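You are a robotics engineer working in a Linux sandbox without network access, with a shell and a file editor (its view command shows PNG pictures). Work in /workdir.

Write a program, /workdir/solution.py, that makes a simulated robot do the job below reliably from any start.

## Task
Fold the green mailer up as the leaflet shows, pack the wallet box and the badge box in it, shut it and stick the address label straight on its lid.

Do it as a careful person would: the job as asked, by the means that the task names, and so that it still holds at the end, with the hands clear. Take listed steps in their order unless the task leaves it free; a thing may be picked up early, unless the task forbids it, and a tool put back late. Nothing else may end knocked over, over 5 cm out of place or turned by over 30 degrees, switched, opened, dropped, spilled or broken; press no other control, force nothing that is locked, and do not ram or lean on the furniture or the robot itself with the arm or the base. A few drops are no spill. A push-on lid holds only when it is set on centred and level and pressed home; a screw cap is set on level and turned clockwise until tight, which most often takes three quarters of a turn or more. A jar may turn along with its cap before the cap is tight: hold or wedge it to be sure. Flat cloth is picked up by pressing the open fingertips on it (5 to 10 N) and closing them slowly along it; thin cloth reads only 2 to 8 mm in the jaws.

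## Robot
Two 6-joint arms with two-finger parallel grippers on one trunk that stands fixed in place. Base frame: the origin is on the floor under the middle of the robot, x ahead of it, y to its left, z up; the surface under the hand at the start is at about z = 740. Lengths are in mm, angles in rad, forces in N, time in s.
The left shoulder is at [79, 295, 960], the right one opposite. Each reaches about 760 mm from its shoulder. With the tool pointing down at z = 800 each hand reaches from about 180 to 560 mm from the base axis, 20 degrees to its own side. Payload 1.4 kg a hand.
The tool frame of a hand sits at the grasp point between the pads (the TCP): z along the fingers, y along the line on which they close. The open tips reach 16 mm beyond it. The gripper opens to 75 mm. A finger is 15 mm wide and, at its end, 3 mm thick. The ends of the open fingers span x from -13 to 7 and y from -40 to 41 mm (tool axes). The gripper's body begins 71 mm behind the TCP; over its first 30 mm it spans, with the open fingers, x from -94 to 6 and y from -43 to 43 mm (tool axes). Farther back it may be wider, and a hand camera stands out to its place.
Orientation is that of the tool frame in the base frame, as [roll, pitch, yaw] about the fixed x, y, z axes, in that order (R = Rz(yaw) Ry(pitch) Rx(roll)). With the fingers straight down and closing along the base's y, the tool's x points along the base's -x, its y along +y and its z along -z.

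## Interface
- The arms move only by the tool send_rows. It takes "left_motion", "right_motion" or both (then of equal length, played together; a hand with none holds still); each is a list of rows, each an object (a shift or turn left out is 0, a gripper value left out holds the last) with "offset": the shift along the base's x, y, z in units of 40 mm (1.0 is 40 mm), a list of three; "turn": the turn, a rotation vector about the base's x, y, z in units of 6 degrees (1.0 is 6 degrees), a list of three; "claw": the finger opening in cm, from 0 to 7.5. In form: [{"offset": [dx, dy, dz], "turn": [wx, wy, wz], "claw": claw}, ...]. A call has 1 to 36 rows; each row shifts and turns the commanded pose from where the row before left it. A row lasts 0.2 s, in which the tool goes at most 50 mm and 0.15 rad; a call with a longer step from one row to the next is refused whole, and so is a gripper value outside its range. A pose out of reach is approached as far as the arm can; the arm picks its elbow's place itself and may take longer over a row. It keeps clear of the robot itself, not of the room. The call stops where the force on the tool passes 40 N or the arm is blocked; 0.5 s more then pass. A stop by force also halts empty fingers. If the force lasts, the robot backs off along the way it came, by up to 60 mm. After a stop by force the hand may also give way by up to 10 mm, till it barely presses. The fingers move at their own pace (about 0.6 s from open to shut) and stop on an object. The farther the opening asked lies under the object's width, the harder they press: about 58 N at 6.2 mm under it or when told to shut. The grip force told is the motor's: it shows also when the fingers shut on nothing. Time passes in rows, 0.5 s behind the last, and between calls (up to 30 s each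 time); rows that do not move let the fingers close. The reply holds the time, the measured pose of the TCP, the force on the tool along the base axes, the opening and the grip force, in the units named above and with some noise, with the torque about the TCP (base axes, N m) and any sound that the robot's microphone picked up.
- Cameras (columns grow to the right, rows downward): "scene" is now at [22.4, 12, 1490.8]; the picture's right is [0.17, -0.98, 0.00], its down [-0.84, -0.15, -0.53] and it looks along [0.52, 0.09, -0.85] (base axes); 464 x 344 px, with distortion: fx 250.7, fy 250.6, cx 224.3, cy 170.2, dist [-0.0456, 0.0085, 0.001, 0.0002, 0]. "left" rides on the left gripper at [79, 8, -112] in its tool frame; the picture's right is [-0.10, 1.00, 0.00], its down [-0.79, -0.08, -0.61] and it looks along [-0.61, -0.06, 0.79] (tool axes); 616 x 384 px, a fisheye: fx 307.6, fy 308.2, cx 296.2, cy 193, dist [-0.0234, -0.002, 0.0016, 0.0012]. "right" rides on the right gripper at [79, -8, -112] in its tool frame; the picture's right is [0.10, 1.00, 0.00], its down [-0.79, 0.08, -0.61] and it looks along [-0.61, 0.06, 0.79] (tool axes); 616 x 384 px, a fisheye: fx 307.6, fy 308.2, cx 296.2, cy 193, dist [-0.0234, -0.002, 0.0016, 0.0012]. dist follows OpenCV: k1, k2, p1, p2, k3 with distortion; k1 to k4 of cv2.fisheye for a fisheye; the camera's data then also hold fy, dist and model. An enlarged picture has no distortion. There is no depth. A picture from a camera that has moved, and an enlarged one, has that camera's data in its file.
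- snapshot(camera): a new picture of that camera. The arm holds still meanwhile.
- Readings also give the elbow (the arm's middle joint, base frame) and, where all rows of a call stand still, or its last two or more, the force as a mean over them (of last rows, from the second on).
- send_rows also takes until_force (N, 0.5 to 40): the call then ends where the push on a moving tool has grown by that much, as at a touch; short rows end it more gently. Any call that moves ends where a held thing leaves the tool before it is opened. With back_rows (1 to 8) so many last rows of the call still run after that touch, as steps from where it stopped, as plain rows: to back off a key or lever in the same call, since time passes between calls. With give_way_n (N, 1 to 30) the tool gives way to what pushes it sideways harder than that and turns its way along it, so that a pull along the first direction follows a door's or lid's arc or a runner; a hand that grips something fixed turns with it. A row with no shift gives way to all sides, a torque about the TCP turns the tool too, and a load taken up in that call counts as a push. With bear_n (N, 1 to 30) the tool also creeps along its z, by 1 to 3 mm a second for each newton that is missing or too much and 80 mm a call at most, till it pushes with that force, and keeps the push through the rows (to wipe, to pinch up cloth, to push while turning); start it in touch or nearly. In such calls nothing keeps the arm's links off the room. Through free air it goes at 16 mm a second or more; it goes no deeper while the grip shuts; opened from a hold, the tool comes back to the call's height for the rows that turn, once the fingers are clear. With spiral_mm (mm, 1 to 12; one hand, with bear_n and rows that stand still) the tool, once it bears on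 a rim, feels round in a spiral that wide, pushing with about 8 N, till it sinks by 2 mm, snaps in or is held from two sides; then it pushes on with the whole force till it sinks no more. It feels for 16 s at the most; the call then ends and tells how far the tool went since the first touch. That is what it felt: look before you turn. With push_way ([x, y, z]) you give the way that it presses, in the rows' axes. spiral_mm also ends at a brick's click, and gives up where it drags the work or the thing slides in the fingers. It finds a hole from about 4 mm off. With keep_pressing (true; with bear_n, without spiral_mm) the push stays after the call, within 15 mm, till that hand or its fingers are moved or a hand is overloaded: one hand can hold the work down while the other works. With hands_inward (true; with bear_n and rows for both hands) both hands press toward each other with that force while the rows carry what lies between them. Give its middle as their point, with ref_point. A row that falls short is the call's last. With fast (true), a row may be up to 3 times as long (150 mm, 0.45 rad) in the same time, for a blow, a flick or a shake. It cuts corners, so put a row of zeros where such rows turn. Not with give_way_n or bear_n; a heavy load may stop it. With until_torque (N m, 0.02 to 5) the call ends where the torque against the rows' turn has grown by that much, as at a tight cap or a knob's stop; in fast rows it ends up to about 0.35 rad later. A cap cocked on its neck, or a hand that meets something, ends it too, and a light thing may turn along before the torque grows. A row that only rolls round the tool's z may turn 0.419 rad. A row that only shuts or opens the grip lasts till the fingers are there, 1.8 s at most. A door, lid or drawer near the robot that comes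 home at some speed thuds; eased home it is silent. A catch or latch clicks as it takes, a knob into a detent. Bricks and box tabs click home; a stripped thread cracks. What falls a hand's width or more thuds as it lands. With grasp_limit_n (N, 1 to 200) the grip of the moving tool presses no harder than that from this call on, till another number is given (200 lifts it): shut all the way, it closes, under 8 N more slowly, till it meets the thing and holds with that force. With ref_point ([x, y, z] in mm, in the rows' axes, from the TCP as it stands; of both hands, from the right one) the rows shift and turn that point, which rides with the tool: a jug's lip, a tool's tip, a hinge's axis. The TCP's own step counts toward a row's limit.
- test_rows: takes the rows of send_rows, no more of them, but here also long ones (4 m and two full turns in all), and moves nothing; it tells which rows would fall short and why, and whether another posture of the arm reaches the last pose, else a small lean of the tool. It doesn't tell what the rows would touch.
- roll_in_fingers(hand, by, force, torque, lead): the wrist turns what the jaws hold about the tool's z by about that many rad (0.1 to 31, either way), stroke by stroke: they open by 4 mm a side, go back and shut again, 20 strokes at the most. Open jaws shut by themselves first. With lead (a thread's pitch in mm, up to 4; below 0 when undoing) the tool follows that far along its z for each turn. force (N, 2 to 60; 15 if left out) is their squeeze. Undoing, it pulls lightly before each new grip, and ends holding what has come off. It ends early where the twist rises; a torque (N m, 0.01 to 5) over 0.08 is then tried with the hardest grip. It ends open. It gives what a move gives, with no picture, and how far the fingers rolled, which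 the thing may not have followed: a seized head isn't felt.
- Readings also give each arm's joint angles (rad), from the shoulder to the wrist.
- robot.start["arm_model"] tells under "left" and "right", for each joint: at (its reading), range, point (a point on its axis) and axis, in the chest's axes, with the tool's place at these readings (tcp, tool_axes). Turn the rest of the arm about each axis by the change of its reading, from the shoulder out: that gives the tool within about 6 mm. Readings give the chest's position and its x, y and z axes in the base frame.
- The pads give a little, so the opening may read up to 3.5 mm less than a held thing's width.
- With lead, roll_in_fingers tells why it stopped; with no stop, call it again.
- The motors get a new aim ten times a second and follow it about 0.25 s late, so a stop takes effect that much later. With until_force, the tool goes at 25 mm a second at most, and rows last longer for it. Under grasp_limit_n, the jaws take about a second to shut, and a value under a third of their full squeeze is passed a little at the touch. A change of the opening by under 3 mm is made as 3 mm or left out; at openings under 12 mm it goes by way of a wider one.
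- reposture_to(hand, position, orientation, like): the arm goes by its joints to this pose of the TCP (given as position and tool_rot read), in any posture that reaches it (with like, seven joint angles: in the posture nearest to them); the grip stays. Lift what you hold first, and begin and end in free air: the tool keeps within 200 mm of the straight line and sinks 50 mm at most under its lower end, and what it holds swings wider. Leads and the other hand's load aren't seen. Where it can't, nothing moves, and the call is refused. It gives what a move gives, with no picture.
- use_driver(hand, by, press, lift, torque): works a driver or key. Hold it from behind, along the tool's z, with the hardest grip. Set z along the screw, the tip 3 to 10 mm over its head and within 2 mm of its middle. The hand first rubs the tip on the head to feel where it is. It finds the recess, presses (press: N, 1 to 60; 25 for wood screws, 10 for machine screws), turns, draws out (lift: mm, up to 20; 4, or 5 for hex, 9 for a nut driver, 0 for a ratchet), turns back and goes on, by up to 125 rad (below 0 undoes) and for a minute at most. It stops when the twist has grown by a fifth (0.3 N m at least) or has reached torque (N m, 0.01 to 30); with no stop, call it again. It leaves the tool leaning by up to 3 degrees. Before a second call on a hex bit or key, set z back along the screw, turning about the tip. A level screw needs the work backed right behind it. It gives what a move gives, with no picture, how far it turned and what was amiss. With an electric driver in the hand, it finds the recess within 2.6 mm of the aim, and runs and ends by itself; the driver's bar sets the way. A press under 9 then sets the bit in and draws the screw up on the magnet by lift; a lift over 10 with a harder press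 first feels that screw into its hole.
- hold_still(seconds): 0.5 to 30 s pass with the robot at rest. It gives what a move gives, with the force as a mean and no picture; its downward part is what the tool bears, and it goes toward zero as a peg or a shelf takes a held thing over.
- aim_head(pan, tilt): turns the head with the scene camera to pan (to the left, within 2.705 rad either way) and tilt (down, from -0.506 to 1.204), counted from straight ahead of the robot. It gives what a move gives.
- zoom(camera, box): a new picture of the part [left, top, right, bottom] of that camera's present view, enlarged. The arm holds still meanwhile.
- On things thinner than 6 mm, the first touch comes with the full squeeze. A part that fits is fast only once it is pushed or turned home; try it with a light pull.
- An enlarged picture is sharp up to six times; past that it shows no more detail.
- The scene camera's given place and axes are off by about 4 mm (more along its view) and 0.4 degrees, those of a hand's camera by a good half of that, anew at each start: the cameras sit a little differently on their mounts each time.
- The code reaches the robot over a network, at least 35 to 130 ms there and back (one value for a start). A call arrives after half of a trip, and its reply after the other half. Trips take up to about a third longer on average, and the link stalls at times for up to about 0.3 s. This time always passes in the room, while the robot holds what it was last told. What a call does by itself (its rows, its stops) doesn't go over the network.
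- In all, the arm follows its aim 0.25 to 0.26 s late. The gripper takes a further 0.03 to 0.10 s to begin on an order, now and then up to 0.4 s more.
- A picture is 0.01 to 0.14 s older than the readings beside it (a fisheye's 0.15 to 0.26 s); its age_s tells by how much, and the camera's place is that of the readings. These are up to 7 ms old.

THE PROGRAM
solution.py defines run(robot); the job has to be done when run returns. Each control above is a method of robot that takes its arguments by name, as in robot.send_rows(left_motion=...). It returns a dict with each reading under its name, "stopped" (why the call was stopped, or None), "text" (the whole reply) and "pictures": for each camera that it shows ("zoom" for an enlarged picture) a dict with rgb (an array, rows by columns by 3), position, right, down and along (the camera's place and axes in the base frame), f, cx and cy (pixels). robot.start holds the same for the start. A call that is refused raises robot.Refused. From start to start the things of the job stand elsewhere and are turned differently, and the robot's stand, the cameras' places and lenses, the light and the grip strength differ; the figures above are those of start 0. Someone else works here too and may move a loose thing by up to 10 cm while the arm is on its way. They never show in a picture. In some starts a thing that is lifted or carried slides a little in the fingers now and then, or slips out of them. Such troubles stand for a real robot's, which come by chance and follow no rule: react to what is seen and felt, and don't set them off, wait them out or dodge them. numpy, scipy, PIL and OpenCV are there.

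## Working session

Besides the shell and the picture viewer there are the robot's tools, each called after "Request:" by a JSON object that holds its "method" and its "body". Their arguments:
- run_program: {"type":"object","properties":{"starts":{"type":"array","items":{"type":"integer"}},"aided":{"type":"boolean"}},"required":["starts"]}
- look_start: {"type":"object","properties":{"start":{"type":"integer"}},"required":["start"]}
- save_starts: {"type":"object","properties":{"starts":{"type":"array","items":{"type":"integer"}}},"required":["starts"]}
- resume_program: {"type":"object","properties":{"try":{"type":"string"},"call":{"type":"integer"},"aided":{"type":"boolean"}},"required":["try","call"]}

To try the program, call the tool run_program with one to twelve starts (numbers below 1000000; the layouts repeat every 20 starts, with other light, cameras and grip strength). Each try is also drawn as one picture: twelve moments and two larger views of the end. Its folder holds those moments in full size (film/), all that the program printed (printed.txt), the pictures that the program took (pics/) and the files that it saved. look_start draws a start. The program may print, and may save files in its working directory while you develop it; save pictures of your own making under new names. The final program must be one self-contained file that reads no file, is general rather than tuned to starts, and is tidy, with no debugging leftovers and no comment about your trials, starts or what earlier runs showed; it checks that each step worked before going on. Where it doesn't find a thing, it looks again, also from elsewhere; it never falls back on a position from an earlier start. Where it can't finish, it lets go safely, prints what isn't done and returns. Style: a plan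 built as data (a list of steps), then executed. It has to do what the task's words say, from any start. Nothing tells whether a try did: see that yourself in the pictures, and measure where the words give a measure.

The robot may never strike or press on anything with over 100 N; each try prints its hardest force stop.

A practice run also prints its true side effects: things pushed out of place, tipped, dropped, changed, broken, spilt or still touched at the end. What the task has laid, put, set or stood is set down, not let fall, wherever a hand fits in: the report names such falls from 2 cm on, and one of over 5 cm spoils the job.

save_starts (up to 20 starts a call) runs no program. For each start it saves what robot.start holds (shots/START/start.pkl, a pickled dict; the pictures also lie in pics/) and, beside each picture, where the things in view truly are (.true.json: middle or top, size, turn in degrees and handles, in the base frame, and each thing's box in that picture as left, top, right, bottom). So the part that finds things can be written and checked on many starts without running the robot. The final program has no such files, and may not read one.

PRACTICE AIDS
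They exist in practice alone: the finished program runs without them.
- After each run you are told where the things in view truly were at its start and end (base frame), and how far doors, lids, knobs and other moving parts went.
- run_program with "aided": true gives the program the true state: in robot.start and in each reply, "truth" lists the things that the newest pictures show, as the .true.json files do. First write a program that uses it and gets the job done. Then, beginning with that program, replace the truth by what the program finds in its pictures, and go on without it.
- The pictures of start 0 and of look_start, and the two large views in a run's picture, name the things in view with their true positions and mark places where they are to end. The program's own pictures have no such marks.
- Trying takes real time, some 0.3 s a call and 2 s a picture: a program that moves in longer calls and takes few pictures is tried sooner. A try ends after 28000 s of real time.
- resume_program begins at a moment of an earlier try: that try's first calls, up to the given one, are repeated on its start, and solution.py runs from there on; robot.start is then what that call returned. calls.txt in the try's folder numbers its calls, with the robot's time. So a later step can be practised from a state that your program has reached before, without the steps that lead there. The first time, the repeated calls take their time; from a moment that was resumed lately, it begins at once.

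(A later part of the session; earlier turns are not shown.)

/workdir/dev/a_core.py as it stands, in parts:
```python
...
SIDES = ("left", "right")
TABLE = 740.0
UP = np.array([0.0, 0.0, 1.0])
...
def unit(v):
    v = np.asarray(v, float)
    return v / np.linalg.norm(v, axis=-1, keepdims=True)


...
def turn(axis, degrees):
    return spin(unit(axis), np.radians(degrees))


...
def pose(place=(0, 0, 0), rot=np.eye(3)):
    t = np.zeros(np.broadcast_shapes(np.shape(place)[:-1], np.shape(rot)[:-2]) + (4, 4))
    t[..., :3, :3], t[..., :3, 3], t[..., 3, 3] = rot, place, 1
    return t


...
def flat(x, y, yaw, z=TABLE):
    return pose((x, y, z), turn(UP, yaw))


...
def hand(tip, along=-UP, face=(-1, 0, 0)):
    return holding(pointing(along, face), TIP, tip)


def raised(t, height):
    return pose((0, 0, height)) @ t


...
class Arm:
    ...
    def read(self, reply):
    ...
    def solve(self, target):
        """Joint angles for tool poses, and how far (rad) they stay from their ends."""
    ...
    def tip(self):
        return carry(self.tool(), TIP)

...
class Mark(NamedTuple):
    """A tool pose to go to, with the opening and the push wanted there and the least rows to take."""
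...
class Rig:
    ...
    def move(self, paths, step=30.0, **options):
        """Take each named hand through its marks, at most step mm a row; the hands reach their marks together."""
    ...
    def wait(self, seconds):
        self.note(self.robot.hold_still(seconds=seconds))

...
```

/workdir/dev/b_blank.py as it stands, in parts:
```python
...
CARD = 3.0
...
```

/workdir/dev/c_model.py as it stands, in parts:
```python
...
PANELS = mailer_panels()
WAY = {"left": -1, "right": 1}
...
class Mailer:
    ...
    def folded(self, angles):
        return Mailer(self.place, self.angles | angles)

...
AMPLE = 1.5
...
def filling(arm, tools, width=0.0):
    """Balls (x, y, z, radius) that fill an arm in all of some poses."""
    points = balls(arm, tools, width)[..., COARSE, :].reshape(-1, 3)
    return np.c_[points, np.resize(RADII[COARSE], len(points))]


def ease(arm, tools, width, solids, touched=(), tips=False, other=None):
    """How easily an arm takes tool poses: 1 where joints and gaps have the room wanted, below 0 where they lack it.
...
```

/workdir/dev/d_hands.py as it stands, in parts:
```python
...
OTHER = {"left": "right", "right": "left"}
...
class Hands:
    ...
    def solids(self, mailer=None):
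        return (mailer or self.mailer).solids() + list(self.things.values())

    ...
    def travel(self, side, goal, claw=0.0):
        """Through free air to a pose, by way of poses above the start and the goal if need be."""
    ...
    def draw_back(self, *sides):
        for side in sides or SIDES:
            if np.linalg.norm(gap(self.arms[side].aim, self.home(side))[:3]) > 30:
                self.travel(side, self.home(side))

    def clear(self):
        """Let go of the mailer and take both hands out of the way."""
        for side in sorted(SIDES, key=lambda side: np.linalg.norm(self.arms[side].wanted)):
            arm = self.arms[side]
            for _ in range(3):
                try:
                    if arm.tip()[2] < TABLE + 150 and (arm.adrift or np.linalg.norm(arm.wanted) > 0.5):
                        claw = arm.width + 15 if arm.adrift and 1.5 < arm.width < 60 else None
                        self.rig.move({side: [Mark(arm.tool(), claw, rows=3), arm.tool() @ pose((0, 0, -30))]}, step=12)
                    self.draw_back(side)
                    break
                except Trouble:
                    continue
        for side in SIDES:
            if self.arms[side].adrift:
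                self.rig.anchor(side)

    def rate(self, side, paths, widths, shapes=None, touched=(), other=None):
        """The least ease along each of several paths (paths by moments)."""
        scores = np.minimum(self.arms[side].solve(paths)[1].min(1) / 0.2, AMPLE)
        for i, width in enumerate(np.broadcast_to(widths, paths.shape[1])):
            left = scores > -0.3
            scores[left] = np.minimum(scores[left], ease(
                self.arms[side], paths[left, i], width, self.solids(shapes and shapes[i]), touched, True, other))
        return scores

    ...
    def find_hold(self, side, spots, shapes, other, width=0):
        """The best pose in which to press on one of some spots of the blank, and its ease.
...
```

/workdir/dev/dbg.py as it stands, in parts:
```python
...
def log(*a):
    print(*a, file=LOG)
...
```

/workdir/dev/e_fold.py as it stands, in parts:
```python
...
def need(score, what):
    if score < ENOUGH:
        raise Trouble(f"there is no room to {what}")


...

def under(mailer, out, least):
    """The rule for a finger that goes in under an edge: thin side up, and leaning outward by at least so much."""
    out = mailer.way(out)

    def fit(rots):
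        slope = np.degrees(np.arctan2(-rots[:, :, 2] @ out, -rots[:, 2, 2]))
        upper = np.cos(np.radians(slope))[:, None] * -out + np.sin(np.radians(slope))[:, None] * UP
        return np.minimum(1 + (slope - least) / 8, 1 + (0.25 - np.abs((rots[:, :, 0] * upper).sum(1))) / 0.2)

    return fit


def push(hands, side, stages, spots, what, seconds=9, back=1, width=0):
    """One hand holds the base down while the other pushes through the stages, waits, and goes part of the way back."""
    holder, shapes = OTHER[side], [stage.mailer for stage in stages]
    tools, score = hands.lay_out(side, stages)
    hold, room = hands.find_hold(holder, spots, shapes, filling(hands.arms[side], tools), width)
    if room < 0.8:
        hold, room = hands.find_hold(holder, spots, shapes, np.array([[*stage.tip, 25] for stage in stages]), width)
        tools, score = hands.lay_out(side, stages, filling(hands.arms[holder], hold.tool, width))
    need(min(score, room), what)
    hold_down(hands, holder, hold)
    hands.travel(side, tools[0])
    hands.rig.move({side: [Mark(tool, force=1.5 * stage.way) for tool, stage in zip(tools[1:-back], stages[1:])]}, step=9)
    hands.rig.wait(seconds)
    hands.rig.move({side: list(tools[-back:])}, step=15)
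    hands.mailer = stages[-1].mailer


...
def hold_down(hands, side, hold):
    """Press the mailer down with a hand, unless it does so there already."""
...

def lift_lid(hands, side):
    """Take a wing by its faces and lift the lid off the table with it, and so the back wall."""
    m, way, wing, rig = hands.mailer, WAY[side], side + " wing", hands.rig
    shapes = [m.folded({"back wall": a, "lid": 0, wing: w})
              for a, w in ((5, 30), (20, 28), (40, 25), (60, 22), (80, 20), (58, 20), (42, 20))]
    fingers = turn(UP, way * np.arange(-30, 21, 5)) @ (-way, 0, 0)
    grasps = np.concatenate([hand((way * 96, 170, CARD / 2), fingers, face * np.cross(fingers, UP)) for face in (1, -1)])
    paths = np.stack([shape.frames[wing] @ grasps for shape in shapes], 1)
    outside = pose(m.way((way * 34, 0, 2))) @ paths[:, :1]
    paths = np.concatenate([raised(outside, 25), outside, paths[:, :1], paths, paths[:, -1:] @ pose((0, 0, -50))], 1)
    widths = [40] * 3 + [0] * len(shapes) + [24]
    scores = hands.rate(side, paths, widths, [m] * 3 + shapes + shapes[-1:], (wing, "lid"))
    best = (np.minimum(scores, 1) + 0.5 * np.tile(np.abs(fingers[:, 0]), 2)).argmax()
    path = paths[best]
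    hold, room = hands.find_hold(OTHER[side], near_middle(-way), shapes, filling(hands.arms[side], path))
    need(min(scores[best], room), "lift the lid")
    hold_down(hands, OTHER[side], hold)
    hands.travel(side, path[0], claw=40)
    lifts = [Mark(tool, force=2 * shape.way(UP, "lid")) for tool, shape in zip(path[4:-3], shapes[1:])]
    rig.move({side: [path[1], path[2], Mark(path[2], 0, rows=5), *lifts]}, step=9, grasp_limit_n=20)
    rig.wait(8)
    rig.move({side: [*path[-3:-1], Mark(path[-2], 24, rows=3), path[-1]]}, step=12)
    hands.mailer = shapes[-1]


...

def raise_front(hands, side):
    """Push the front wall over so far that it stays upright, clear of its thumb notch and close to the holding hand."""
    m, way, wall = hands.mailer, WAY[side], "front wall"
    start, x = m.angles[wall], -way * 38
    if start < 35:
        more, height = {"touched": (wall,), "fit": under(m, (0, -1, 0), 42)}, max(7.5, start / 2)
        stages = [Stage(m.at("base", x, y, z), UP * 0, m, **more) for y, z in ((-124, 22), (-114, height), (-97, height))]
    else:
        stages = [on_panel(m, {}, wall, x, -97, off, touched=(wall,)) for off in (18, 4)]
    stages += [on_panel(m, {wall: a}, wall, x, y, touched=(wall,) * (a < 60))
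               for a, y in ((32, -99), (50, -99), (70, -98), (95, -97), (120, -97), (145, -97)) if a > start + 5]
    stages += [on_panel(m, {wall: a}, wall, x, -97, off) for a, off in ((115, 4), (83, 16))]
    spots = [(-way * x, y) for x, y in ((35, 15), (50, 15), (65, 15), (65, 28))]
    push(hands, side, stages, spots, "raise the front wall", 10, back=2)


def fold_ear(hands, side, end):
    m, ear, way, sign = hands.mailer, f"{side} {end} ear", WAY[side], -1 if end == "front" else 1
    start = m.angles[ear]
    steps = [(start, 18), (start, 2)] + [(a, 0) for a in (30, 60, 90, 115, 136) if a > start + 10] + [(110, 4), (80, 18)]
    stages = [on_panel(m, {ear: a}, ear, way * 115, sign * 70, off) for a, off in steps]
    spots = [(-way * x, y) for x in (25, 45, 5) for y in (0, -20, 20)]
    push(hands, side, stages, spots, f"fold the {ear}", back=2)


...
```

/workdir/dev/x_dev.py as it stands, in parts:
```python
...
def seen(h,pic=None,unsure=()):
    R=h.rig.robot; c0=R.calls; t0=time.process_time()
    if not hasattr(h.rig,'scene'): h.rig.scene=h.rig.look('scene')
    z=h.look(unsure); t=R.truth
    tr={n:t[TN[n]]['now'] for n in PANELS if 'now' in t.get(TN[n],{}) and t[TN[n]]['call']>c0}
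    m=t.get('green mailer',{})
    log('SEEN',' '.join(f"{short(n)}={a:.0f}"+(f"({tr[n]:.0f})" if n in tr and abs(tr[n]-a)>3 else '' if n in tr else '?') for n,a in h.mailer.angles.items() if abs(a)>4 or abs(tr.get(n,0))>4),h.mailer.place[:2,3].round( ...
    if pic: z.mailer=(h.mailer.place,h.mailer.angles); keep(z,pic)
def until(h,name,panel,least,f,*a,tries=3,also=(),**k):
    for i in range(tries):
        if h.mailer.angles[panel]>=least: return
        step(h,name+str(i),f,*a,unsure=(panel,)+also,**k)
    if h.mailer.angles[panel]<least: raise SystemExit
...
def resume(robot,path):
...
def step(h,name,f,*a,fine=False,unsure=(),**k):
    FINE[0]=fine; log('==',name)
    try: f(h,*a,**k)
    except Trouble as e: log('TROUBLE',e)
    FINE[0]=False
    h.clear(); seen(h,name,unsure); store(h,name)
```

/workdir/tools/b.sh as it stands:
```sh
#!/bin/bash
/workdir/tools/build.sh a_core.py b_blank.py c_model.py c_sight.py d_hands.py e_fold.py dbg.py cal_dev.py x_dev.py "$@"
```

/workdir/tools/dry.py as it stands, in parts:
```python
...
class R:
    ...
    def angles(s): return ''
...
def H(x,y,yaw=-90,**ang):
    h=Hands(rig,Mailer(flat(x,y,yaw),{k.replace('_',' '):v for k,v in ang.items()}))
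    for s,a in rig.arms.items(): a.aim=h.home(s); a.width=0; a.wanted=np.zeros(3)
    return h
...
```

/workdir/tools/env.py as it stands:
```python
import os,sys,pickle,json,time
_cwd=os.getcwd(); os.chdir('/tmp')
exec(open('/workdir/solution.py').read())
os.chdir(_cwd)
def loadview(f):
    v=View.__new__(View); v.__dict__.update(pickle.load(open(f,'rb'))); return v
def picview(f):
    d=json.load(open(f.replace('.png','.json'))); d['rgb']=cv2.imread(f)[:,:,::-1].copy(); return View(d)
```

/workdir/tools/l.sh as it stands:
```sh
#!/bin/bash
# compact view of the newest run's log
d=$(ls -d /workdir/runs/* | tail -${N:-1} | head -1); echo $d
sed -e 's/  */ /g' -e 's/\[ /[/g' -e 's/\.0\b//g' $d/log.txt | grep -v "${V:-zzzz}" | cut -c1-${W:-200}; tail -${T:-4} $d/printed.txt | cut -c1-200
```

```bash
cd /workdir && tools/l.sh
```

```text
/workdir/runs/043_start14
SEEN FW=21? BW=38? LW=20 [374. 27.] -81 [374, 30, 741] -81 3s
== back0
 need raise the back wall 0.55 cpu 3.9
109 push l -99,148,43 m-1,8,0 f0,0,0 w0 BW=39 L=0 LLW=20 M=[374,30,742]-81 t0
110 push l -56,146,52 m-4,4,-7 f0,0,0 w0 
111 push l -53,127,62 m-2,1,0 f-3,-4,2 w0 BW=42 RIW=0
112 push l -49,97,62 m1,0,3 f0,-1,0 w0 BW=58 M=[374,30,742]-80 ROW=0 RWT=-0
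113 push l -41,70,61 m1,-1,1 f1,-1,0 w0 BW=68 M=[373,28,763]-80 RIW=3 ROW=2 RWT=3 t10
114 push l -38,56,52 m3,-7,4 f2,-2,-1 w0 BW=56 M=[368,25,774]-78 RBE=0 RIW=5 RWT=5 t14
115 push l -39,40,47 m4,-8,2 f2,-2,-1 w0 BW=60 LBE=8 M=[362,21,779]-76 RBE=-0 RIW=6 RWT=7 t16
116 push l -40,23,30 m5,-9,6 f3,-1,-2 w0 BW=65 M=[351,18,769]-72 RBE=-1 RIW=4 RWT=5 t12
118 push l -35,43,47 m0,0,3 f-1,0,1 w0 BW=46 LBE=1 LLW=21 M=[349,15,775]-71 RBE=0 RIW=5 ROW=3 t15
119 push l -60,80,46 m0,2,0 f-1,0,1 w0 BW=45 LLW=22 M=[348,19,748]-71 RIW=0 ROW=2 RWT=0 t3
120 push l -148,82,47 m-2,0,0 f-1,0,0 w0 L=0 LLW=23 M=[348,19,742]-71 RWT=-0 t0
122 clear r 172,1,30 m2,-3,-1 f1,0,1 w66 BW=39 FW=23
SEEN FW=22? BW=37? LW=21 [348. 16.] -72 [348, 19, 742] -71 3s
saved back0 at call 124
== back1
 need raise the back wall 0.98 cpu 8.1
128 push l -98,154,44 m-2,5,-1 f0,0,0 w0 LBE=1 LLW=23
129 push l -59,148,52 m-1,4,-7 f0,0,0 w0 
130 push l -53,130,68 m-2,1,-5 f0,0,0 w0 BW=44
131 push l -48,92,63 m0,4,3 f0,0,0 w0 BW=53 M=[348,18,755]-71 RIW=2 ROW=1 RWT=2 t6
132 push l -41,73,59 m1,-4,3 f1,-2,-1 w0 BW=64 M=[347,18,759]-71 RBE=-0 ROW=2 t8
133 push l -37,60,51 m2,-12,5 f1,-3,-1 w0 BW=61 M=[345,15,771]-70 RIW=5 RWT=5 t13
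134 push l -38,43,39 m3,-12,9 f1,-3,-1 w0 BW=60 M=[336,12,772]-67
135 push l -38,25,27 m3,-13,7 f2,-2,-1 w0 BW=62 M=[326,9,768]-64 RIW=4 t12
137 push l -38,42,45 m3,1,4 f0,0,1 w0 BW=49 M=[326,6,778]-64 RIW=6 RWT=6 t16
138 push l -61,80,44 m1,2,3 f-1,0,0 w0 BW=47 M=[324,10,748]-64 RIW=0 RWT=0 t3
139 push l -151,80,45 m1,2,2 f0,0,0 w0 L=0 M=[324,10,742]-64 t0
141 clear r 179,-7,29 m1,-1,1 f1,0,1 w66 BW=39 FW=23
SEEN FW=21? BW=40? LBE=5(1) LWT=6(0) LW=23 [323. 8.] -64 [324, 10, 742] -64 4s
saved back1 at call 143
gave up
```

```bash
cd /workdir && cat > /tmp/d1.py <<'EOF'
def study(x,y,yaw,side='left',verb=False,a0=5):
    h=H(x,y,yaw,front_wall=22,left_wing=21); m=h.mailer; way=WAY[side]; wing=side+' wing'
    angs=[a for a in (5,20,40,60,80,100,120,140) if a>=a0]; ws=np.arange(-30,41,10)
    dirs=np.arange(-45,46,7.5)
    fingers=turn(UP,way*dirs)@(-way,0,0)
    grasps=np.concatenate([hand((way*96,170,CARD/2),fingers,face*np.cross(fingers,UP)) for face in (1,-1)])
    S=np.zeros((len(grasps),len(angs),len(ws)))
    for i,a in enumerate(angs):
        for j,w in enumerate(ws):
            sh=m.folded({'back wall':a,wing:w}); S[:,i,j]=ease(h.arms[side],sh.frames[wing]@grasps,0,sh.solids(),(wing,'lid'),True)
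    b=S.max(2).min(1); k=b.argmax()
    if verb:
        for k in range(len(grasps)): print(dirs[k%len(dirs)],k//len(dirs),' '.join(f'{S[k,i].max():5.1f}@{ws[S[k,i].argmax()]:3d}' for i in range(len(angs))))
    k=b.argmax(); return round(b[k],2),dirs[k%len(dirs)],k//len(dirs)
print(study(365,25,-80,verb=True))
for x in (300,330,365):
  print(x,[study(x,y,yaw) for y in (25,70) for yaw in (-100,-90,-80,-70)])
EOF
python3 tools/dry.py "$(cat /tmp/d1.py)" | sed 's/np.float64//g; s/np.int64//g'
```

```text
-45.0 0   1.1@ 40  -0.3@ 40  -3.1@ 40  -5.5@-30  -7.1@-20  -7.5@-10  -5.9@-20  -3.7@-30
-37.5 0   1.5@ 40   0.9@ 40  -2.0@ 40  -4.8@ 40  -6.9@ 30  -7.2@-20  -5.3@-30  -2.8@-30
-30.0 0   1.5@ 30   1.5@ 40  -0.7@ 40  -3.8@ 40  -6.4@ 30  -6.8@-20  -4.5@-30  -1.9@-30
-22.5 0   1.5@ 30   1.5@ 30   0.8@ 40  -2.4@ 40  -5.5@ 30  -6.1@-30  -3.6@-30  -1.3@-20
-15.0 0   1.5@ 30   1.5@ 20   1.5@ 40  -0.8@ 40  -4.3@ 30  -5.2@-30  -2.8@-20  -1.5@-10
-7.5 0   1.5@ 30   1.5@ 20   1.5@ 20   1.0@ 40  -2.6@ 20  -4.1@-20  -3.1@-10  -3.3@-10
0.0 0   1.5@ 30   1.5@ 20   1.5@ 20   1.5@ 20  -0.1@ 10  -1.0@-10   0.3@-10   0.7@-10
7.5 0   1.5@ 30   1.5@ 20   1.5@ 20   1.5@ 20   1.5@ 10   1.1@  0   1.1@-10   0.5@-20
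15.0 0   1.1@ 40   1.5@ 20   1.5@ 20   1.5@ 10   1.5@ 10   1.5@  0   1.5@-10   1.0@-20
22.5 0  -1.5@ 20   1.5@ 30   1.5@ 10   1.5@  0   1.5@-10   1.5@-10   1.5@-20   1.2@-30
30.0 0  -1.5@ 30  -0.2@ 40   1.5@ 20   1.5@  0   1.5@-10   1.5@-20   1.5@-20   1.3@-30
37.5 0  -1.7@ 40  -1.5@ 30   1.5@ 30   1.5@  0   1.5@-20   1.5@-20   1.5@-30   1.1@-30
45.0 0  -2.3@ 40  -1.5@ 40   1.3@ 40   1.5@ 10   1.5@-20   1.5@-30   1.5@-30   1.1@-30
-45.0 1  -0.6@ 30  -1.5@ 40  -3.5@ 40  -5.1@ 40  -6.0@ 40  -6.7@ 40  -7.1@ 40  -5.3@-30
-37.5 1  -0.9@ 40  -1.4@ 40  -3.0@ 40  -4.8@ 40  -5.9@ 40  -6.7@ 40  -6.7@-30  -4.0@-30
-30.0 1  -0.6@ 30  -1.1@ 30  -2.4@ 40  -4.4@ 40  -5.8@ 40  -6.6@ 40  -5.6@-30  -2.6@-30
-22.5 1  -0.9@ 10  -0.8@ 20  -2.1@ 30  -3.8@ 40  -5.5@ 30  -6.4@ 30  -4.2@-30  -1.0@-30
-15.0 1  -0.9@ 20  -1.0@ 10  -1.9@ 20  -3.2@ 30  -4.9@ 20  -5.6@-30  -2.6@-30   0.8@-30
-7.5 1  -1.5@  0  -1.0@ 10  -1.7@ 10  -2.5@ 10  -3.9@ 10  -3.9@-30  -0.5@-20   1.5@-30
0.0 1  -0.9@  0  -0.9@  0  -1.0@  0  -2.8@  0  -4.4@-20   0.0@-10   1.2@-30   1.5@-30
7.5 1  -1.3@  0  -1.6@  0  -2.4@  0  -1.6@-10   0.4@-10   1.1@-20   1.5@-30   1.5@-30
15.0 1  -1.9@ 10  -0.9@  0   0.4@  0   0.3@-10   1.1@-10   1.5@-20   1.5@-30   1.5@-30
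22.5 1  -1.5@ 10  -0.7@ 10   1.0@  0   1.0@  0   1.5@-10   1.5@-30   1.5@-30   1.5@-30
30.0 1  -1.7@ 20  -0.7@ 10   0.1@  0   1.3@  0   1.5@-10   1.5@-30   1.5@-30   1.5@-30
37.5 1  -2.4@ 30  -1.1@ 20   0.1@ 10   1.4@  0   1.5@-20   1.5@-30   1.5@-30   1.5@-30
45.0 1  -2.8@ 40  -2.0@ 30   0.2@ 10   1.4@  0   1.5@-20   1.5@-30   1.5@-30   1.5@-30
((1.02), (15.0), (0))
300 [((-0.5), (7.5), (1)), ((0.13), (15.0), (0)), ((-0.11), (15.0), (0)), ((-0.55), (37.5), (1)), ((-0.84), (15.0), (1)), ((-0.78), (22.5), (1)), ((-0.51), (22.5), (0)), ((-0.69), (37.5), (1))]
330 [((-1.5), (15.0), (0)), ((-0.89), (15.0), (1)), ((0.85), (22.5), (0)), ((0.49), (7.5), (0)), ((-1.5), (22.5), (0)), ((-1.48), (15.0), (1)), ((0.16), (22.5), (0)), ((0.25), (15.0), (0))]
365 [((-1.5), (15.0), (0)), ((-0.77), (7.5), (0)), ((1.02), (15.0), (0)), ((1.18), (7.5), (0)), ((-1.5), (22.5), (0)), ((-1.09), (7.5), (1)), ((0.4), (15.0), (0)), ((0.97), (15.0), (0))]
```

```bash
cd /workdir && python3 - <<'EOF'
p='dev/e_fold.py'; s=open(p).read()
a=s.index('def lift_lid'); b=s.index('def raise_front')
s=s[:a]+'''def wing_grasps(way, slants):
    """Poses in which the fingertips hold a wing of the flat blank, pointing inward and slanted toward the base."""
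    fingers = turn(UP, way * np.asarray(slants)) @ (-way, 0, 0)
    return np.concatenate([hand((way * 96, 168, CARD / 2), fingers, face * np.cross(fingers, UP)) for face in (1, -1)])


def raise_back(hands, side):
    """Take a wing by its faces and swing the lid over with it as far as the arm can, and so the back wall."""
    m, way, wing, rig = hands.mailer, WAY[side], side + " wing", hands.rig
    start, grasps = max(m.angles["back wall"], 5), wing_grasps(way, np.arange(-15, 46, 7.5))
    firsts = (30, 40) if start < 20 else m.angles[wing] + np.array([0, 10, 20])
    for end in (142, 120, 100, 80):
        walls = np.r_[np.linspace(start, end, 8), 0.8 * end, 0.6 * end]
        paths = np.concatenate([
            np.stack([m.folded({"back wall": a, "lid": 0, wing: np.interp(a, (start, 142), (first, last))}).frames[wing]
                      @ grasps for a in walls], 1) for first in firsts for last in (10, -10, -20, -30)])
        outside = pose(m.way((way * 34, 0, 2))) @ paths[:, :1]
        paths = np.concatenate([raised(outside, 25), outside, paths[:, :1], paths, paths[:, -1:] @ pose((0, 0, -55))], 1)
        shapes = [m.folded({"back wall": a, "lid": 0, wing: 0}) for a in walls]
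        scores = hands.rate(side, paths, [40] * 3 + [0] * len(shapes) + [30], [m] * 3 + shapes + shapes[-1:], (wing, "lid"))
        if scores.max() > 0.5:
            break
    best = (np.minimum(scores, 1.1) - np.linspace(0, 0.05, len(scores))).argmax()
    path = paths[best]
    hold, room = hands.find_hold(OTHER[side], on_side_wall(-way), shapes, filling(hands.arms[side], path), 66)
    need(min(scores[best], room), f"lift the lid to {end}")
    hold_down(hands, OTHER[side], hold)
    hands.travel(side, path[0], claw=40)
    lifts = [Mark(tool, force=(1 + a / 60) * shape.way(UP, "lid")) for tool, shape, a in zip(path[4:-3], shapes[1:], walls[1:])]
    rig.move({side: [path[1], path[2], Mark(path[2], 0, rows=5), *lifts]}, step=9, grasp_limit_n=40)
    rig.wait(10)
    rig.move({side: [*path[-3:-1], Mark(path[-2], 30, rows=3), path[-1]]}, step=12)
    hands.mailer = shapes[-1]


def on_side_wall(way):
    return [(way * x, y) for x, y in ((165, 0), (175, 0), (187, 0))]


'''+s[b:]
open(p,'w').write(s)
p='dev/d_hands.py'; s=open(p).read()
s=s.replace('''        scores = np.minimum(self.arms[side].solve(paths)[1].min(1) / 0.2, AMPLE)
''','''        q, room = self.arms[side].solve(paths)
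        scores = np.minimum(np.minimum(room.min(1) / 0.2, (1.2 - np.abs(np.diff(q, axis=1)).max((1, 2))) / 0.3), AMPLE)
''')
open(p,'w').write(s)
EOF
cat > dev/e22.py <<'EOF'
def run(robot):
  try:
    h=resume(robot,'041_start14/wing0')
    seen(h,'start',('back wall',))
    until(h,'back','back wall',70,raise_back,'left',fine=True,tries=2,also=('left wing',))
    step(h,'drag1',drag,flat(440,25,-90))
    until(h,'front','front wall',70,raise_front,'left',fine=True,tries=2)
    for s in SIDES:
        for e in ('front','back'): until(h,s[0]+e[0],f'{s} {e} ear',70,fold_ear,s,e,tries=2,also=(e+' wall',))
  except SystemExit: log('gave up')
EOF
tools/b.sh e22.py; python3 tools/dry.py '
def t(*a,**k):
    T(raise_back,H(*a,**k),"left"); return (NEEDS[0][0].split()[-1],NEEDS[0][1])
print(t(374,27,-81,front_wall=22,left_wing=21))
for bw in (0,45):
 for x in (300,330,365):
  print(bw,x,[t(x,y,yaw,back_wall=bw,front_wall=22,left_wing=21) for y in (25,70) for yaw in (-90,-80,-70)])
'
```

```text
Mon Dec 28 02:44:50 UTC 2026
('142', 0.77)
0 300 [('120', 0.96), ('120', 1.14), ('120', 0.53), ('100', 0.63), ('120', 0.79), ('120', 0.96)]
0 330 [('120', 0.52), ('142', 0.73), ('120', 0.99), ('100', 0.61), ('120', 0.92), ('120', 1.16)]
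0 365 [('80', 0.95), ('142', 0.88), ('142', 0.78), ('80', 1.01), ('120', 0.57), ('142', 0.84)]
45 300 [('120', 1.1), ('120', 1.26), ('120', 1.09), ('120', 1.13), ('120', 1.41), ('120', 0.78)]
45 330 [('142', 0.83), ('142', 0.73), ('120', 1.17), ('120', 1.27), ('120', 1.46), ('120', 1.25)]
45 365 [('142', 1.13), ('142', 1.23), ('142', 1.07), ('142', 0.63), ('142', 0.75), ('142', 0.84)]
```

Request:
{"method": "resume_program", "body": {"try": "041_start14", "call": 90, "aided": true}}

```text
start 14: the program crashed; ended at 341 s after 54 calls; force stops 0; side effects: none; picture: runs/044_start14/film.png
truly, at the start (base frame, mm): green mailer middle [406.0, 57.0, 741.0], turned -88.0 degrees; wallet box middle [450.0, 349.0, 749.0], turned -94.0 degrees; green mailer inside top [410.0, 58.0, 743.0], turned -88.0 degrees; badge box middle [563.0, 351.0, 748.0], turned -160.0 degrees; address label middle [511.0, -311.0, 815.0], turned -75.0 degrees; green mailer right front ear middle [331.0, -48.0, 741.0], turned to -0.0 degrees (shut 90.0, open 0.0); green mailer front wall middle [326.0, 54.0, 741.0], turned to 0.0 degrees (shut 90.0, open 0.0); green mailer right outer wall middle [410.0, -56.0, 741.0], turned to -0.0 degrees (shut 90.0, open 0.0); green mailer right wall top middle [412.0, -88.0, 741.0], turned to -0.0 degrees (shut 90.0, open 0.0); green mailer right inner wall middle [413.0, -120.0, 741.0], turned to -0.0 degrees (shut 90.0, open 0.0); green mailer right back ear middle [490.0, -42.0, 741.0], turned to 0.0 degrees (shut 90.0, open 0.0); green mailer left front ear middle [323.0, 157.0, 741.0], turned to -0.0 degrees (shut 90.0, open 0.0); green mailer back wall middle [487.0, 60.0, 741.0], turned to -0.0 degrees (shut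 90.0, open 0.0); green mailer left outer wall middle [402.0, 170.0, 741.0], turned to -0.0 degrees (shut 90.0, open 0.0); green mailer left wall top middle [401.0, 203.0, 741.0], turned to -0.0 degrees (shut 90.0, open 0.0); green mailer right lid wing middle [570.0, -30.0, 741.0], turned to 0.0 degrees (shut 90.0, open 0.0)
truly, at the end (base frame, mm): green mailer middle [437.0, 30.0, 741.0], turned -85.0 degrees; wallet box middle [450.0, 349.0, 749.0], turned -94.0 degrees; green mailer inside top [441.0, 31.0, 743.0], turned -85.0 degrees; badge box middle [563.0, 351.0, 748.0], turned -160.0 degrees; address label middle [511.0, -311.0, 815.0], turned -75.0 degrees; green mailer front wall middle [364.0, 25.0, 761.0], turned to 41.5 degrees (shut 90.0, open 0.0); green mailer right front ear middle [373.0, -78.0, 760.0], turned to 0.0 degrees (shut 90.0, open 0.0); green mailer back wall middle [495.0, 35.0, 770.0], turned to 75.6 degrees (shut 90.0, open 0.0); green mailer left front ear middle [356.0, 127.0, 760.0], turned to 0.0 degrees (shut 90.0, open 0.0); green mailer right outer wall middle [446.0, -82.0, 742.0], turned to 0.0 degrees (shut 90.0, open 0.0); green mailer lid middle [515.0, 37.0, 847.0], turned to -0.1 degrees (shut 90.0, open 0.0); green mailer right back ear middle [504.0, -67.0, 769.0], turned to -1.3 degrees (shut 90.0, open 0.0); green mailer right wall top middle [448.0, -115.0, 742.0], turned to 0.1 degrees (shut 90.0, open 0.0); green mailer right lid wing middle [523.0, -57.0, 847.0], turned to 0.0 degrees (shut 90.0, open 0.0); green mailer left outer wall middle [428.0, 143.0, 742.0], turned to 0.0 degrees (shut 90.0, open 0.0); green mailer left back ear middle [487.0, 137.0, 769.0], turned to -1.3 degrees (shut 90.0, open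 0.0)
truly, parts that move: green mailer right front ear turns from 90 (shut) to 0 (open) degrees: -0 at the start, -0 to -0 on the way, 0 at the end; green mailer front wall turns from 90 (shut) to 0 (open) degrees: 0 at the start, 0 to 79 on the way, 41.5 at the end; green mailer right outer wall turns from 90 (shut) to 0 (open) degrees: -0 at the start, -2.9 to 1 on the way, 0 at the end; green mailer right wall top turns from 90 (shut) to 0 (open) degrees: -0 at the start, -0.3 to 1.9 on the way, 0.1 at the end; green mailer right inner wall turns from 90 (shut) to 0 (open) degrees: -0 at the start, -0 to 2.6 on the way, 0.3 at the end; green mailer right back ear turns from 90 (shut) to 0 (open) degrees: 0 at the start, -3.7 to 0.9 on the way, -1.3 at the end; green mailer left front ear turns from 90 (shut) to 0 (open) degrees: -0 at the start, -0 to -0 on the way, 0 at the end; green mailer back wall turns from 90 (shut) to 0 (open) degrees: -0 at the start, -0 to 79.3 on the way, 75.6 at the end
Traceback (most recent call last):
  File "solution.py", line 1469, in run
    until(h,'front','front wall',70,raise_front,'left',fine=True,tries=2)
    ~~~~~^^^^^^^^^^^^^^^^^^^^^^^^^^^^^^^^^^^^^^^^^^^^^^^^^^^^^^^^^^^^^^^^
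  File "solution.py", line 1441, in until
    step(h,name+str(i),f,*a,unsure=(panel,)+also,**k)
    ~~~~^^^^^^^^^^^^^^^^^^^^^^^^^^^^^^^^^^^^^^^^^^^^^
  File "solution.py", line 1462, in step
    h.clear(); seen(h,name,unsure); store(h,name)
               ~~~~^^^^^^^^^^^^^^^
  File "solution.py", line 1433, in seen
    z=h.look(unsure); t=R.truth
  File "solution.py", line 928, in look
    raise Trouble("the mailer can't be made out")
sol.Trouble: the mailer can't be made out
```

```bash
cd /workdir && tools/l.sh
```

```text
/workdir/runs/044_start14
SEEN FW=22? LW=21 [373. 27.] -81 [374, 30, 742] -80 3s
== back0
 need lift the lid to 142 0.66 cpu 3.7
96 raise l -124,168,29 m-3,-2,-3 f1,1,0 w40 LLW=21 M=[374,30,742]-80 t0
97 raise l -94,165,21 m1,1,3 f1,1,0 w40 
98 raise l -93,165,19 m0,1,4 f0,0,0 w2 BW=1 L=2 LLW=28 M=[375,31,743]-81 RBE=0 ROW=1 t1
99 raise l -93,155,57 m-1,-1,3 f0,0,2 w2 BW=14 L=10 LLW=22 M=[374,30,749]-80 RIW=2 ROW=-1 RWT=1 t2
100 raise l -92,133,86 m-2,-3,2 f-1,-1,3 w2 BW=33 LLW=17 M=[373,30,749]-80 ROW=-2
101 raise l -95,101,108 m0,-3,1 f-1,-2,2 w2 BW=57 L=6 LLW=12 M=[372,30,747]-80 t1
102 raise l -95,63,117 m0,-1,1 f-1,-3,1 w2 L=4 LLW=7 M=[372,30,744]-80 RIW=1 ROW=-1 RWT=0
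103 raise l -95,25,113 m-1,0,2 f-1,-3,0 w2 L=2 LLW=1 M=[372,30,743]-80 RIW=0 ROW=-0 t0
104 raise l -95,-9,99 m-1,0,2 f-2,-3,0 w2 LLW=-4 M=[371,30,742]-79
105 raise l -95,-38,76 m0,1,1 f0,-2,-3 w2 LBE=-1 LLW=-10 RBE=-1 ROW=-0
107 raise l -96,5,108 m0,0,1 f-1,-1,1 w2 L=3 LLW=-2 M=[371,30,744]-79 RIW=1 ROW=-1 RWT=0
108 raise l -95,56,116 m-1,2,2 f-1,0,0 w2 LLW=5 M=[371,30,743]-79 ROW=0 t1
109 raise l -95,56,116 m-1,2,2 f-1,0,0 w30 LLW=2 M=[371,30,742]-79 t0
110 raise l -148,54,126 m-2,-1,-1 f-2,-1,0 w30 LLW=3
112 clear r 176,1,30 m-2,0,-1 f0,0,0 w67 BW=79 FW=23
SEEN FW=22? BW=78? [371. 27.] -80 [371, 30, 742] -79 3s
saved back0 at call 114
== drag1
 need slide the mailer 1.4 cpu 7.8
 need slide the mailer 1.5 cpu 8
119 drag l -105,63,1 m1,0,2 f0,2,-6 w0 LBE=-1 M=[437,30,741]-85
119 drag r 123,31,2 m0,-7,1 f0,3,-5 w0 
SEEN FW=23? BW=75? [437. 26.] -86 [437, 30, 742] -85 3s
saved drag1 at call 124
== front0
 need raise the front wall 0.84 cpu 12.3
126 press r 64,18,-4 m1,10,8 f-1,2,-22 w0 BW=75
128 push l 39,-114,8 m-1,0,4 f1,0,0 w0 
129 push l 39,-98,10 m-1,1,2 f0,0,0 w0 
130 push l 39,-94,23 m-1,-1,0 f0,0,1 w0 FW=36
131 push l 38,-88,29 m0,3,6 f0,0,2 w0 FW=45 M=[437,30,742]-85
132 push l 37,-80,37 m1,9,7 f0,4,2 w0 FW=55 M=[437,30,741]-85
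133 push l 39,-62,39 m-1,11,8 f1,7,-1 w0 FW=78
 ! 134 ['left hand out of reach, approached as far as the arm can: row 1 (row 1: the arm would meet the other arm; short by 7 mm and 0 rad)']
134 push l 38,-61,39 m0,0,0 f0,0,0 w0 
TROUBLE a move was cut short: out of reach
 ! 135 ['left hand out of reach, approached as far as the arm can: row 1 (row 1: the arm would meet the other arm; short by 5 mm and 0.017 rad)']
135 clear l 38,-61,39 m0,0,0 f0,0,0 w0 FW=79
136 clear l 39,-76,45 m3,-9,10 f0,-8,4 w0 FW=64
 ! 137 ['left hand out of reach, approached as far as the arm can: row 2 (row 2: the arm would meet the other arm; short by 14 mm and 0.052 rad)']
 ! 138 ['left hand out of reach, approached as far as the arm can: row 1 (row 1: the arm would meet the other arm; short by 5 mm and 0.017 rad)']
138 clear l 16,-52,71 m0,0,0 f0,0,0 w0 FW=41
139 clear r 66,12,21 m1,2,5 f1,0,2 w0 
    z=h.look(unsure); t=R.truth
  File "solution.py", line 928, in look
    raise Trouble("the mailer can't be made out")
sol.Trouble: the mailer can't be made out
```

```bash
cd /workdir
cat > /tmp/d2.py <<'EOF'
def study(x,y,yaw,side='left',verb=False,a0=22,bw=0):
    h=H(x,y,yaw,front_wall=22,back_wall=bw); m=h.mailer; way=WAY[side]; wing=side+' front ear'
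    angs=[a for a in (5,22,40,60,80,100,120,140) if a>=a0]; ws=np.arange(-30,41,10)
    dirs=np.arange(-15,76,7.5)
    fingers=turn(UP,-way*dirs)@(-way,0,0)
    grasps=np.concatenate([hand((way*98,-84,CARD/2),fingers,face*np.cross(fingers,UP)) for face in (1,-1)])
    S=np.zeros((len(grasps),len(angs),len(ws)))
    for i,a in enumerate(angs):
        for j,w in enumerate(ws):
            if a>85 and w>0: S[:,i,j]=-9; continue
            sh=m.folded({'front wall':a,wing:w}); S[:,i,j]=ease(h.arms[side],sh.frames[wing]@grasps,0,sh.solids(),(wing,'front wall'),True)
    b=S.max(2).min(1); k=b.argmax()
    if verb:
        for k in range(len(grasps)): print(dirs[k%len(dirs)],k//len(dirs),' '.join(f'{S[k,i].max():5.1f}@{ws[S[k,i].argmax()]:3d}' for i in range(len(angs))))
    k=b.argmax(); return f'{b[k]:.1f}/{dirs[k%len(dirs)]:.0f}/{k//len(dirs)}'
print(study(400,25,-90,verb=True))
for bw in (0,78):
 for x in (330,365,400,440,480):
  print(bw,x,[study(x,y,yaw,bw=bw) for y in (-30,25) for yaw in (-110,-100,-90,-80,-70)])
EOF
python3 tools/dry.py "$(cat /tmp/d2.py)" | sed "s/np.float64//g; s/'//g"
```

```text
-15.0 0  -0.9@ 10  -0.5@ 40  -3.2@ 30  -5.4@ 20  -5.9@-30  -5.0@-30  -3.4@-30
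-7.5 0  -0.3@ 40  -1.9@ 40  -1.4@ 20  -3.4@ 20  -5.1@-20  -3.7@-20  -2.8@-10
0.0 0   0.6@ 40  -0.8@  0  -0.7@  0  -0.6@  0  -0.5@  0  -4.9@-30  -4.7@-30
7.5 0   1.5@ 40  -0.0@ 40  -1.6@ 40  -1.5@ 40  -1.8@-10  -1.7@-10  -1.7@-10
15.0 0   1.5@ 40   1.0@ 40  -0.7@ 40  -2.2@ 40  -2.4@-20  -2.4@-20  -2.4@-20
22.5 0   1.5@ 40   1.5@ 40   0.5@ 40  -1.0@ 40  -1.5@-20  -1.5@-20  -1.5@-20
30.0 0   1.5@ 40   1.5@ 30   1.5@ 40   0.0@ 40  -0.7@-10  -0.9@-10  -0.9@-20
37.5 0   1.0@ 40   1.5@ 30   1.5@ 30   1.3@ 40   0.5@-10   0.2@-10  -0.3@-10
45.0 0   0.5@ 40   1.5@ 20   1.5@ 20   1.5@ 10   1.4@  0   0.8@-10   0.5@-10
52.5 0   0.3@ 40   1.5@ 30   1.5@ 10   1.5@  0   1.5@  0   1.3@  0   0.9@-10
60.0 0  -0.0@ 40   1.5@ 40   1.5@ 10   1.5@ 10   1.5@  0   1.5@  0   0.8@-10
67.5 0  -0.7@ 40   1.1@ 40   1.5@ 10   1.5@ 10   1.4@  0   1.5@  0   0.2@-10
75.0 0  -1.2@ 40   0.9@ 30   1.5@ 10   1.5@ 10   1.1@  0   1.4@  0  -0.2@-20
-15.0 1  -1.6@  0  -1.3@ 10  -2.4@ 20  -4.3@ 20  -6.3@-30  -4.0@-30  -0.9@-30
-7.5 1  -1.0@  0  -2.1@ 10  -2.3@ 10  -3.2@ 10  -4.8@-20  -2.1@-30  -0.6@-10
0.0 1  -4.0@  0  -1.0@  0  -2.8@  0  -4.5@-10  -1.6@-10  -2.1@-30   0.6@-30
7.5 1  -1.7@ 10  -1.7@ 10  -1.8@ 10  -0.5@-10  -1.3@-30  -0.5@-30   1.5@-30
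15.0 1  -0.1@ 10  -0.4@ 10  -1.3@ 10  -1.3@-20  -1.4@-30   1.0@-30   1.5@-30
22.5 1  -0.5@ 20   0.7@ 10   0.2@ 10  -0.3@ 20   0.3@-30   1.5@-30   1.5@-30
30.0 1  -0.4@ 30   1.1@ 20   1.5@ 10   1.2@ 10   1.5@-30   1.5@-30   1.5@-30
37.5 1   0.1@ 40   0.9@ 30   1.5@ 10   1.5@-10   1.5@-30   1.5@-30   1.5@-30
45.0 1  -0.6@ 40   1.0@ 30   1.5@ 10   1.5@-20   1.5@-30   1.5@-30   1.5@-30
52.5 1  -0.9@ 30   1.3@ 40   1.5@ 10   1.5@-30   1.5@-30   1.5@-30   1.5@-30
60.0 1  -0.8@ 30   1.1@ 40   1.5@ 10   1.5@-30   1.5@-30   1.5@-30   1.1@-30
67.5 1  -1.3@ 20   0.4@ 40   1.5@-10   1.5@-30   1.5@-30   1.5@-30   0.1@-30
75.0 1  -0.9@ 10  -0.2@ 40   1.5@-30   1.5@-30   1.5@-30   1.5@-30  -1.1@-30
0.5/45/0
0 330 [0.5/38/0, -0.2/30/1, -0.3/22/1, -0.8/22/1, -0.7/38/1, 0.6/38/0, -0.3/38/0, -0.3/22/1, -0.7/75/0, -0.9/60/1]
0 365 [0.6/45/0, 0.2/45/0, 0.2/30/1, -0.3/22/1, -0.9/60/1, 1.0/38/0, 0.5/38/0, -0.0/30/1, -0.3/22/1, -0.7/30/1]
0 400 [0.7/38/0, 0.5/45/0, 0.6/30/1, 0.3/22/1, -0.1/22/1, 0.7/38/0, 0.6/45/0, 0.5/45/0, 0.3/22/1, -0.3/22/1]
0 440 [0.1/38/0, 0.8/38/1, 0.8/30/1, 1.2/30/1, 0.5/30/1, 0.3/45/0, 0.6/45/0, 0.5/52/0, 0.8/30/1, 0.3/30/1]
0 480 [-0.3/38/0, 0.4/30/1, 1.4/30/1, 1.5/38/1, 1.5/30/1, 0.1/38/0, 0.6/38/0, 1.0/38/1, 1.1/30/1, 1.5/30/1]
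78 330 [0.5/38/0, -0.2/30/1, -0.3/22/1, -0.8/22/1, -0.7/38/1, 0.6/38/0, -0.3/38/0, -0.3/22/1, -0.7/75/0, -0.9/60/1]
78 365 [0.6/38/0, -0.1/30/1, 0.2/30/1, -0.3/22/1, -0.9/60/1, 0.8/38/0, 0.5/38/0, -0.0/30/1, -0.3/22/1, -0.7/30/1]
78 400 [0.7/38/0, 0.5/30/1, 0.6/30/1, 0.3/22/1, -0.1/22/1, 0.7/38/0, 0.5/38/0, -0.3/38/0, 0.3/22/1, -0.3/22/1]
78 440 [0.1/38/0, 0.4/30/1, 0.6/30/1, 0.6/30/1, 0.5/30/1, 0.3/38/0, 0.6/38/0, 0.3/30/1, 0.6/30/1, 0.3/30/1]
78 480 [-0.3/38/0, 0.4/30/1, 0.6/30/1, 0.6/30/1, 0.6/30/1, 0.1/38/0, 0.6/38/0, 0.5/30/1, 0.6/30/1, 0.6/30/1]
```

```bash
cd /workdir && python3 - <<'EOF'
p='dev/e_fold.py'; s=open(p).read()
a=s.index('def wing_grasps'); b=s.index('def on_side_wall')
s=s[:a]+'''# For each wall: the tab by which it is swung, where that is pinched, the slants to try, and the push per 100 degrees.
SWINGS = {"back wall": ("wing", (96, 168), np.arange(-15, 46, 7.5), 2.4),
          "front wall": ("front ear", (98, -84), -np.arange(15, 61, 7.5), 2.4)}


def plan_swing(hands, side, wall, end):
    """The best way in which a hand goes to a tab, swings the wall over to an angle and back, and leaves."""
    m, way = hands.mailer, WAY[side]
    tab, (x, y), slants, _ = SWINGS[wall]
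    tab, start, fingers = f"{side} {tab}", max(m.angles[wall], 5), turn(UP, way * slants) @ (-way, 0, 0)
    grasps = np.concatenate([hand((way * x, y, CARD / 2), fingers, face * np.cross(fingers, UP)) for face in (1, -1)])
    shapes = [m.folded({wall: a, "lid": 0, tab: 0}) for a in np.r_[np.linspace(start, end, 8), 0.8 * end, 0.6 * end]]
    bends = [(first, middle, last) for first in ((20, 30, 40) if start < 30 else m.angles[tab] + np.array([0, 10, 20]))
             for middle in (0, -10) + (10,) * (wall == "back wall") for last in (-10, -20, -30)]
    swings = np.concatenate([
        np.stack([shape.folded({tab: np.interp(shape.angles[wall], (start, 88, 142), bend)}).frames[tab] @ grasps
                  for shape in shapes], 1) for bend in bends])
    outside = pose(-38 * unit(swings[:, :1, :3, 2] * (1, 1, 0)) + 2 * UP) @ swings[:, :1]
    paths = np.concatenate([raised(outside, 25), outside, swings, swings[:, -1:] @ pose((0, 0, -55))], 1)
    scores = np.minimum(hands.rate(side, paths[:, :2], 36), hands.rate(
        side, paths[:, [1, 2, *range(2, 13)]], [36, 36] + [0] * 10 + [30], [m, m, *shapes, shapes[-1]], (tab, PANELS[tab][0])))
    best = (np.minimum(scores, 1.1) - np.linspace(0, 0.05, len(scores))).argmax()
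    return scores[best], paths[best], shapes


def swing_wall(hands, side, wall):
    """Pinch a tab and swing its wall over as far as the arm can, so that it springs back to nearly upright."""
    for end in (142, 125, 105, 80):
        score, path, shapes = plan_swing(hands, side, wall, end)
        if score > 0.45:
            break
    hold, room = hands.find_hold(OTHER[side], on_side_wall(-WAY[side]), shapes, filling(hands.arms[side], path), 66)
    need(min(score, room), f"swing the {wall} to {end}")
    hold_down(hands, OTHER[side], hold)
    hands.travel(side, path[0], claw=36)
    lifts = [Mark(tool, force=(0.5 + SWINGS[wall][3] * shape.angles[wall] / 100) * shape.way(UP, wall))
             for tool, shape in zip(path[3:-3], shapes[1:])]
    hands.rig.move({side: [path[1], path[2], Mark(path[2], 0, rows=5), *lifts]}, step=9, grasp_limit_n=45)
    hands.rig.wait(10)
    hands.rig.move({side: [*path[-3:-1], Mark(path[-2], 30, rows=3), path[-1]]}, step=12)
    hands.mailer = shapes[-1]


'''+s[b:]
a=s.index('def raise_front'); b=s.index('def fold_ear')
s=s[:a]+s[b:]
a=s.index('def under('); b=s.index('def push(')
s=s[:a]+s[b:]
open(p,'w').write(s)
EOF
cat > dev/e22.py <<'EOF'
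def run(robot):
  try:
    h=resume(robot,'044_start14/drag1')
    until(h,'front','front wall',70,swing_wall,'left','front wall',fine=True,tries=2,also=('left front ear',))
    for s in SIDES:
        for e in ('front','back'): until(h,s[0]+e[0],f'{s} {e} ear',60,fold_ear,s,e,tries=2,also=(e+' wall',))
  except SystemExit: log('gave up')
EOF
tools/b.sh e22.py; python3 tools/dry.py '
def t(wall,*a,**k):
    T(swing_wall,H(*a,**k),"left",wall); return NEEDS[0][0].split()[-1]+"/%.1f"%NEEDS[0][1]
t0=time.time();print(t("back wall",374,27,-81,front_wall=22,left_wing=21),time.time()-t0)
print(t("front wall",437,26,-86,front_wall=22,back_wall=76))
for x in (400,440,480):
  print(x,[t("front wall",x,y,yaw,back_wall=76,front_wall=22) for y in (-20,25) for yaw in (-100,-90,-80,-70)])
'; python3 - <<'EOF'
exec(open('/workdir/tools/env.py').read())
import glob; print(sorted(glob.glob('/workdir/runs/044_start14/pics/*.png'))[-3:])
EOF
```

```text
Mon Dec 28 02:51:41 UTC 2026
142/0.8 0.4338195323944092
125/0.6
400 ['125/0.7', '80/0.1', '80/-0.4', '80/-0.5', '125/0.7', '80/0.1', '80/-0.3', '80/-0.5']
440 ['125/1.1', '125/0.6', '142/0.6', '80/-0.0', '125/1.1', '125/0.8', '80/0.4', '80/-0.0']
480 ['125/0.9', '142/0.7', '142/0.7', '142/0.7', '125/1.1', '125/1.3', '142/0.5', '142/0.7']
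['/workdir/runs/044_start14/pics/159_zoom.png', '/workdir/runs/044_start14/pics/180_zoom.png', '/workdir/runs/044_start14/pics/181_zoom.png']
```

```bash
cd /workdir && python3 - <<'EOF'
p='dev/d_hands.py'; s=open(p).read()
a=s.index('        for side in sorted(SIDES, key=lambda side: np.linalg.norm(self.arms[side].wanted)):'); b=s.index('        for side in SIDES:\n            if self.arms[side].adrift')
s=s[:a]+'''        for side in sorted(SIDES, key=lambda side: np.linalg.norm(self.arms[side].wanted)) * 3:
            arm = self.arms[side]
            try:
                if arm.tip()[2] < TABLE + 150 and (arm.adrift or np.linalg.norm(arm.wanted) > 0.5):
                    claw = arm.width + 15 if arm.adrift and 1.5 < arm.width < 60 else None
                    self.rig.move({side: [Mark(arm.tool(), claw, rows=3), arm.tool() @ pose((0, 0, -30))]}, step=12)
                self.draw_back(side)
            except Trouble:
                continue
'''+s[b:]
open(p,'w').write(s)
EOF
tools/b.sh e22.py
```

```text
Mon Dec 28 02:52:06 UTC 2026
```

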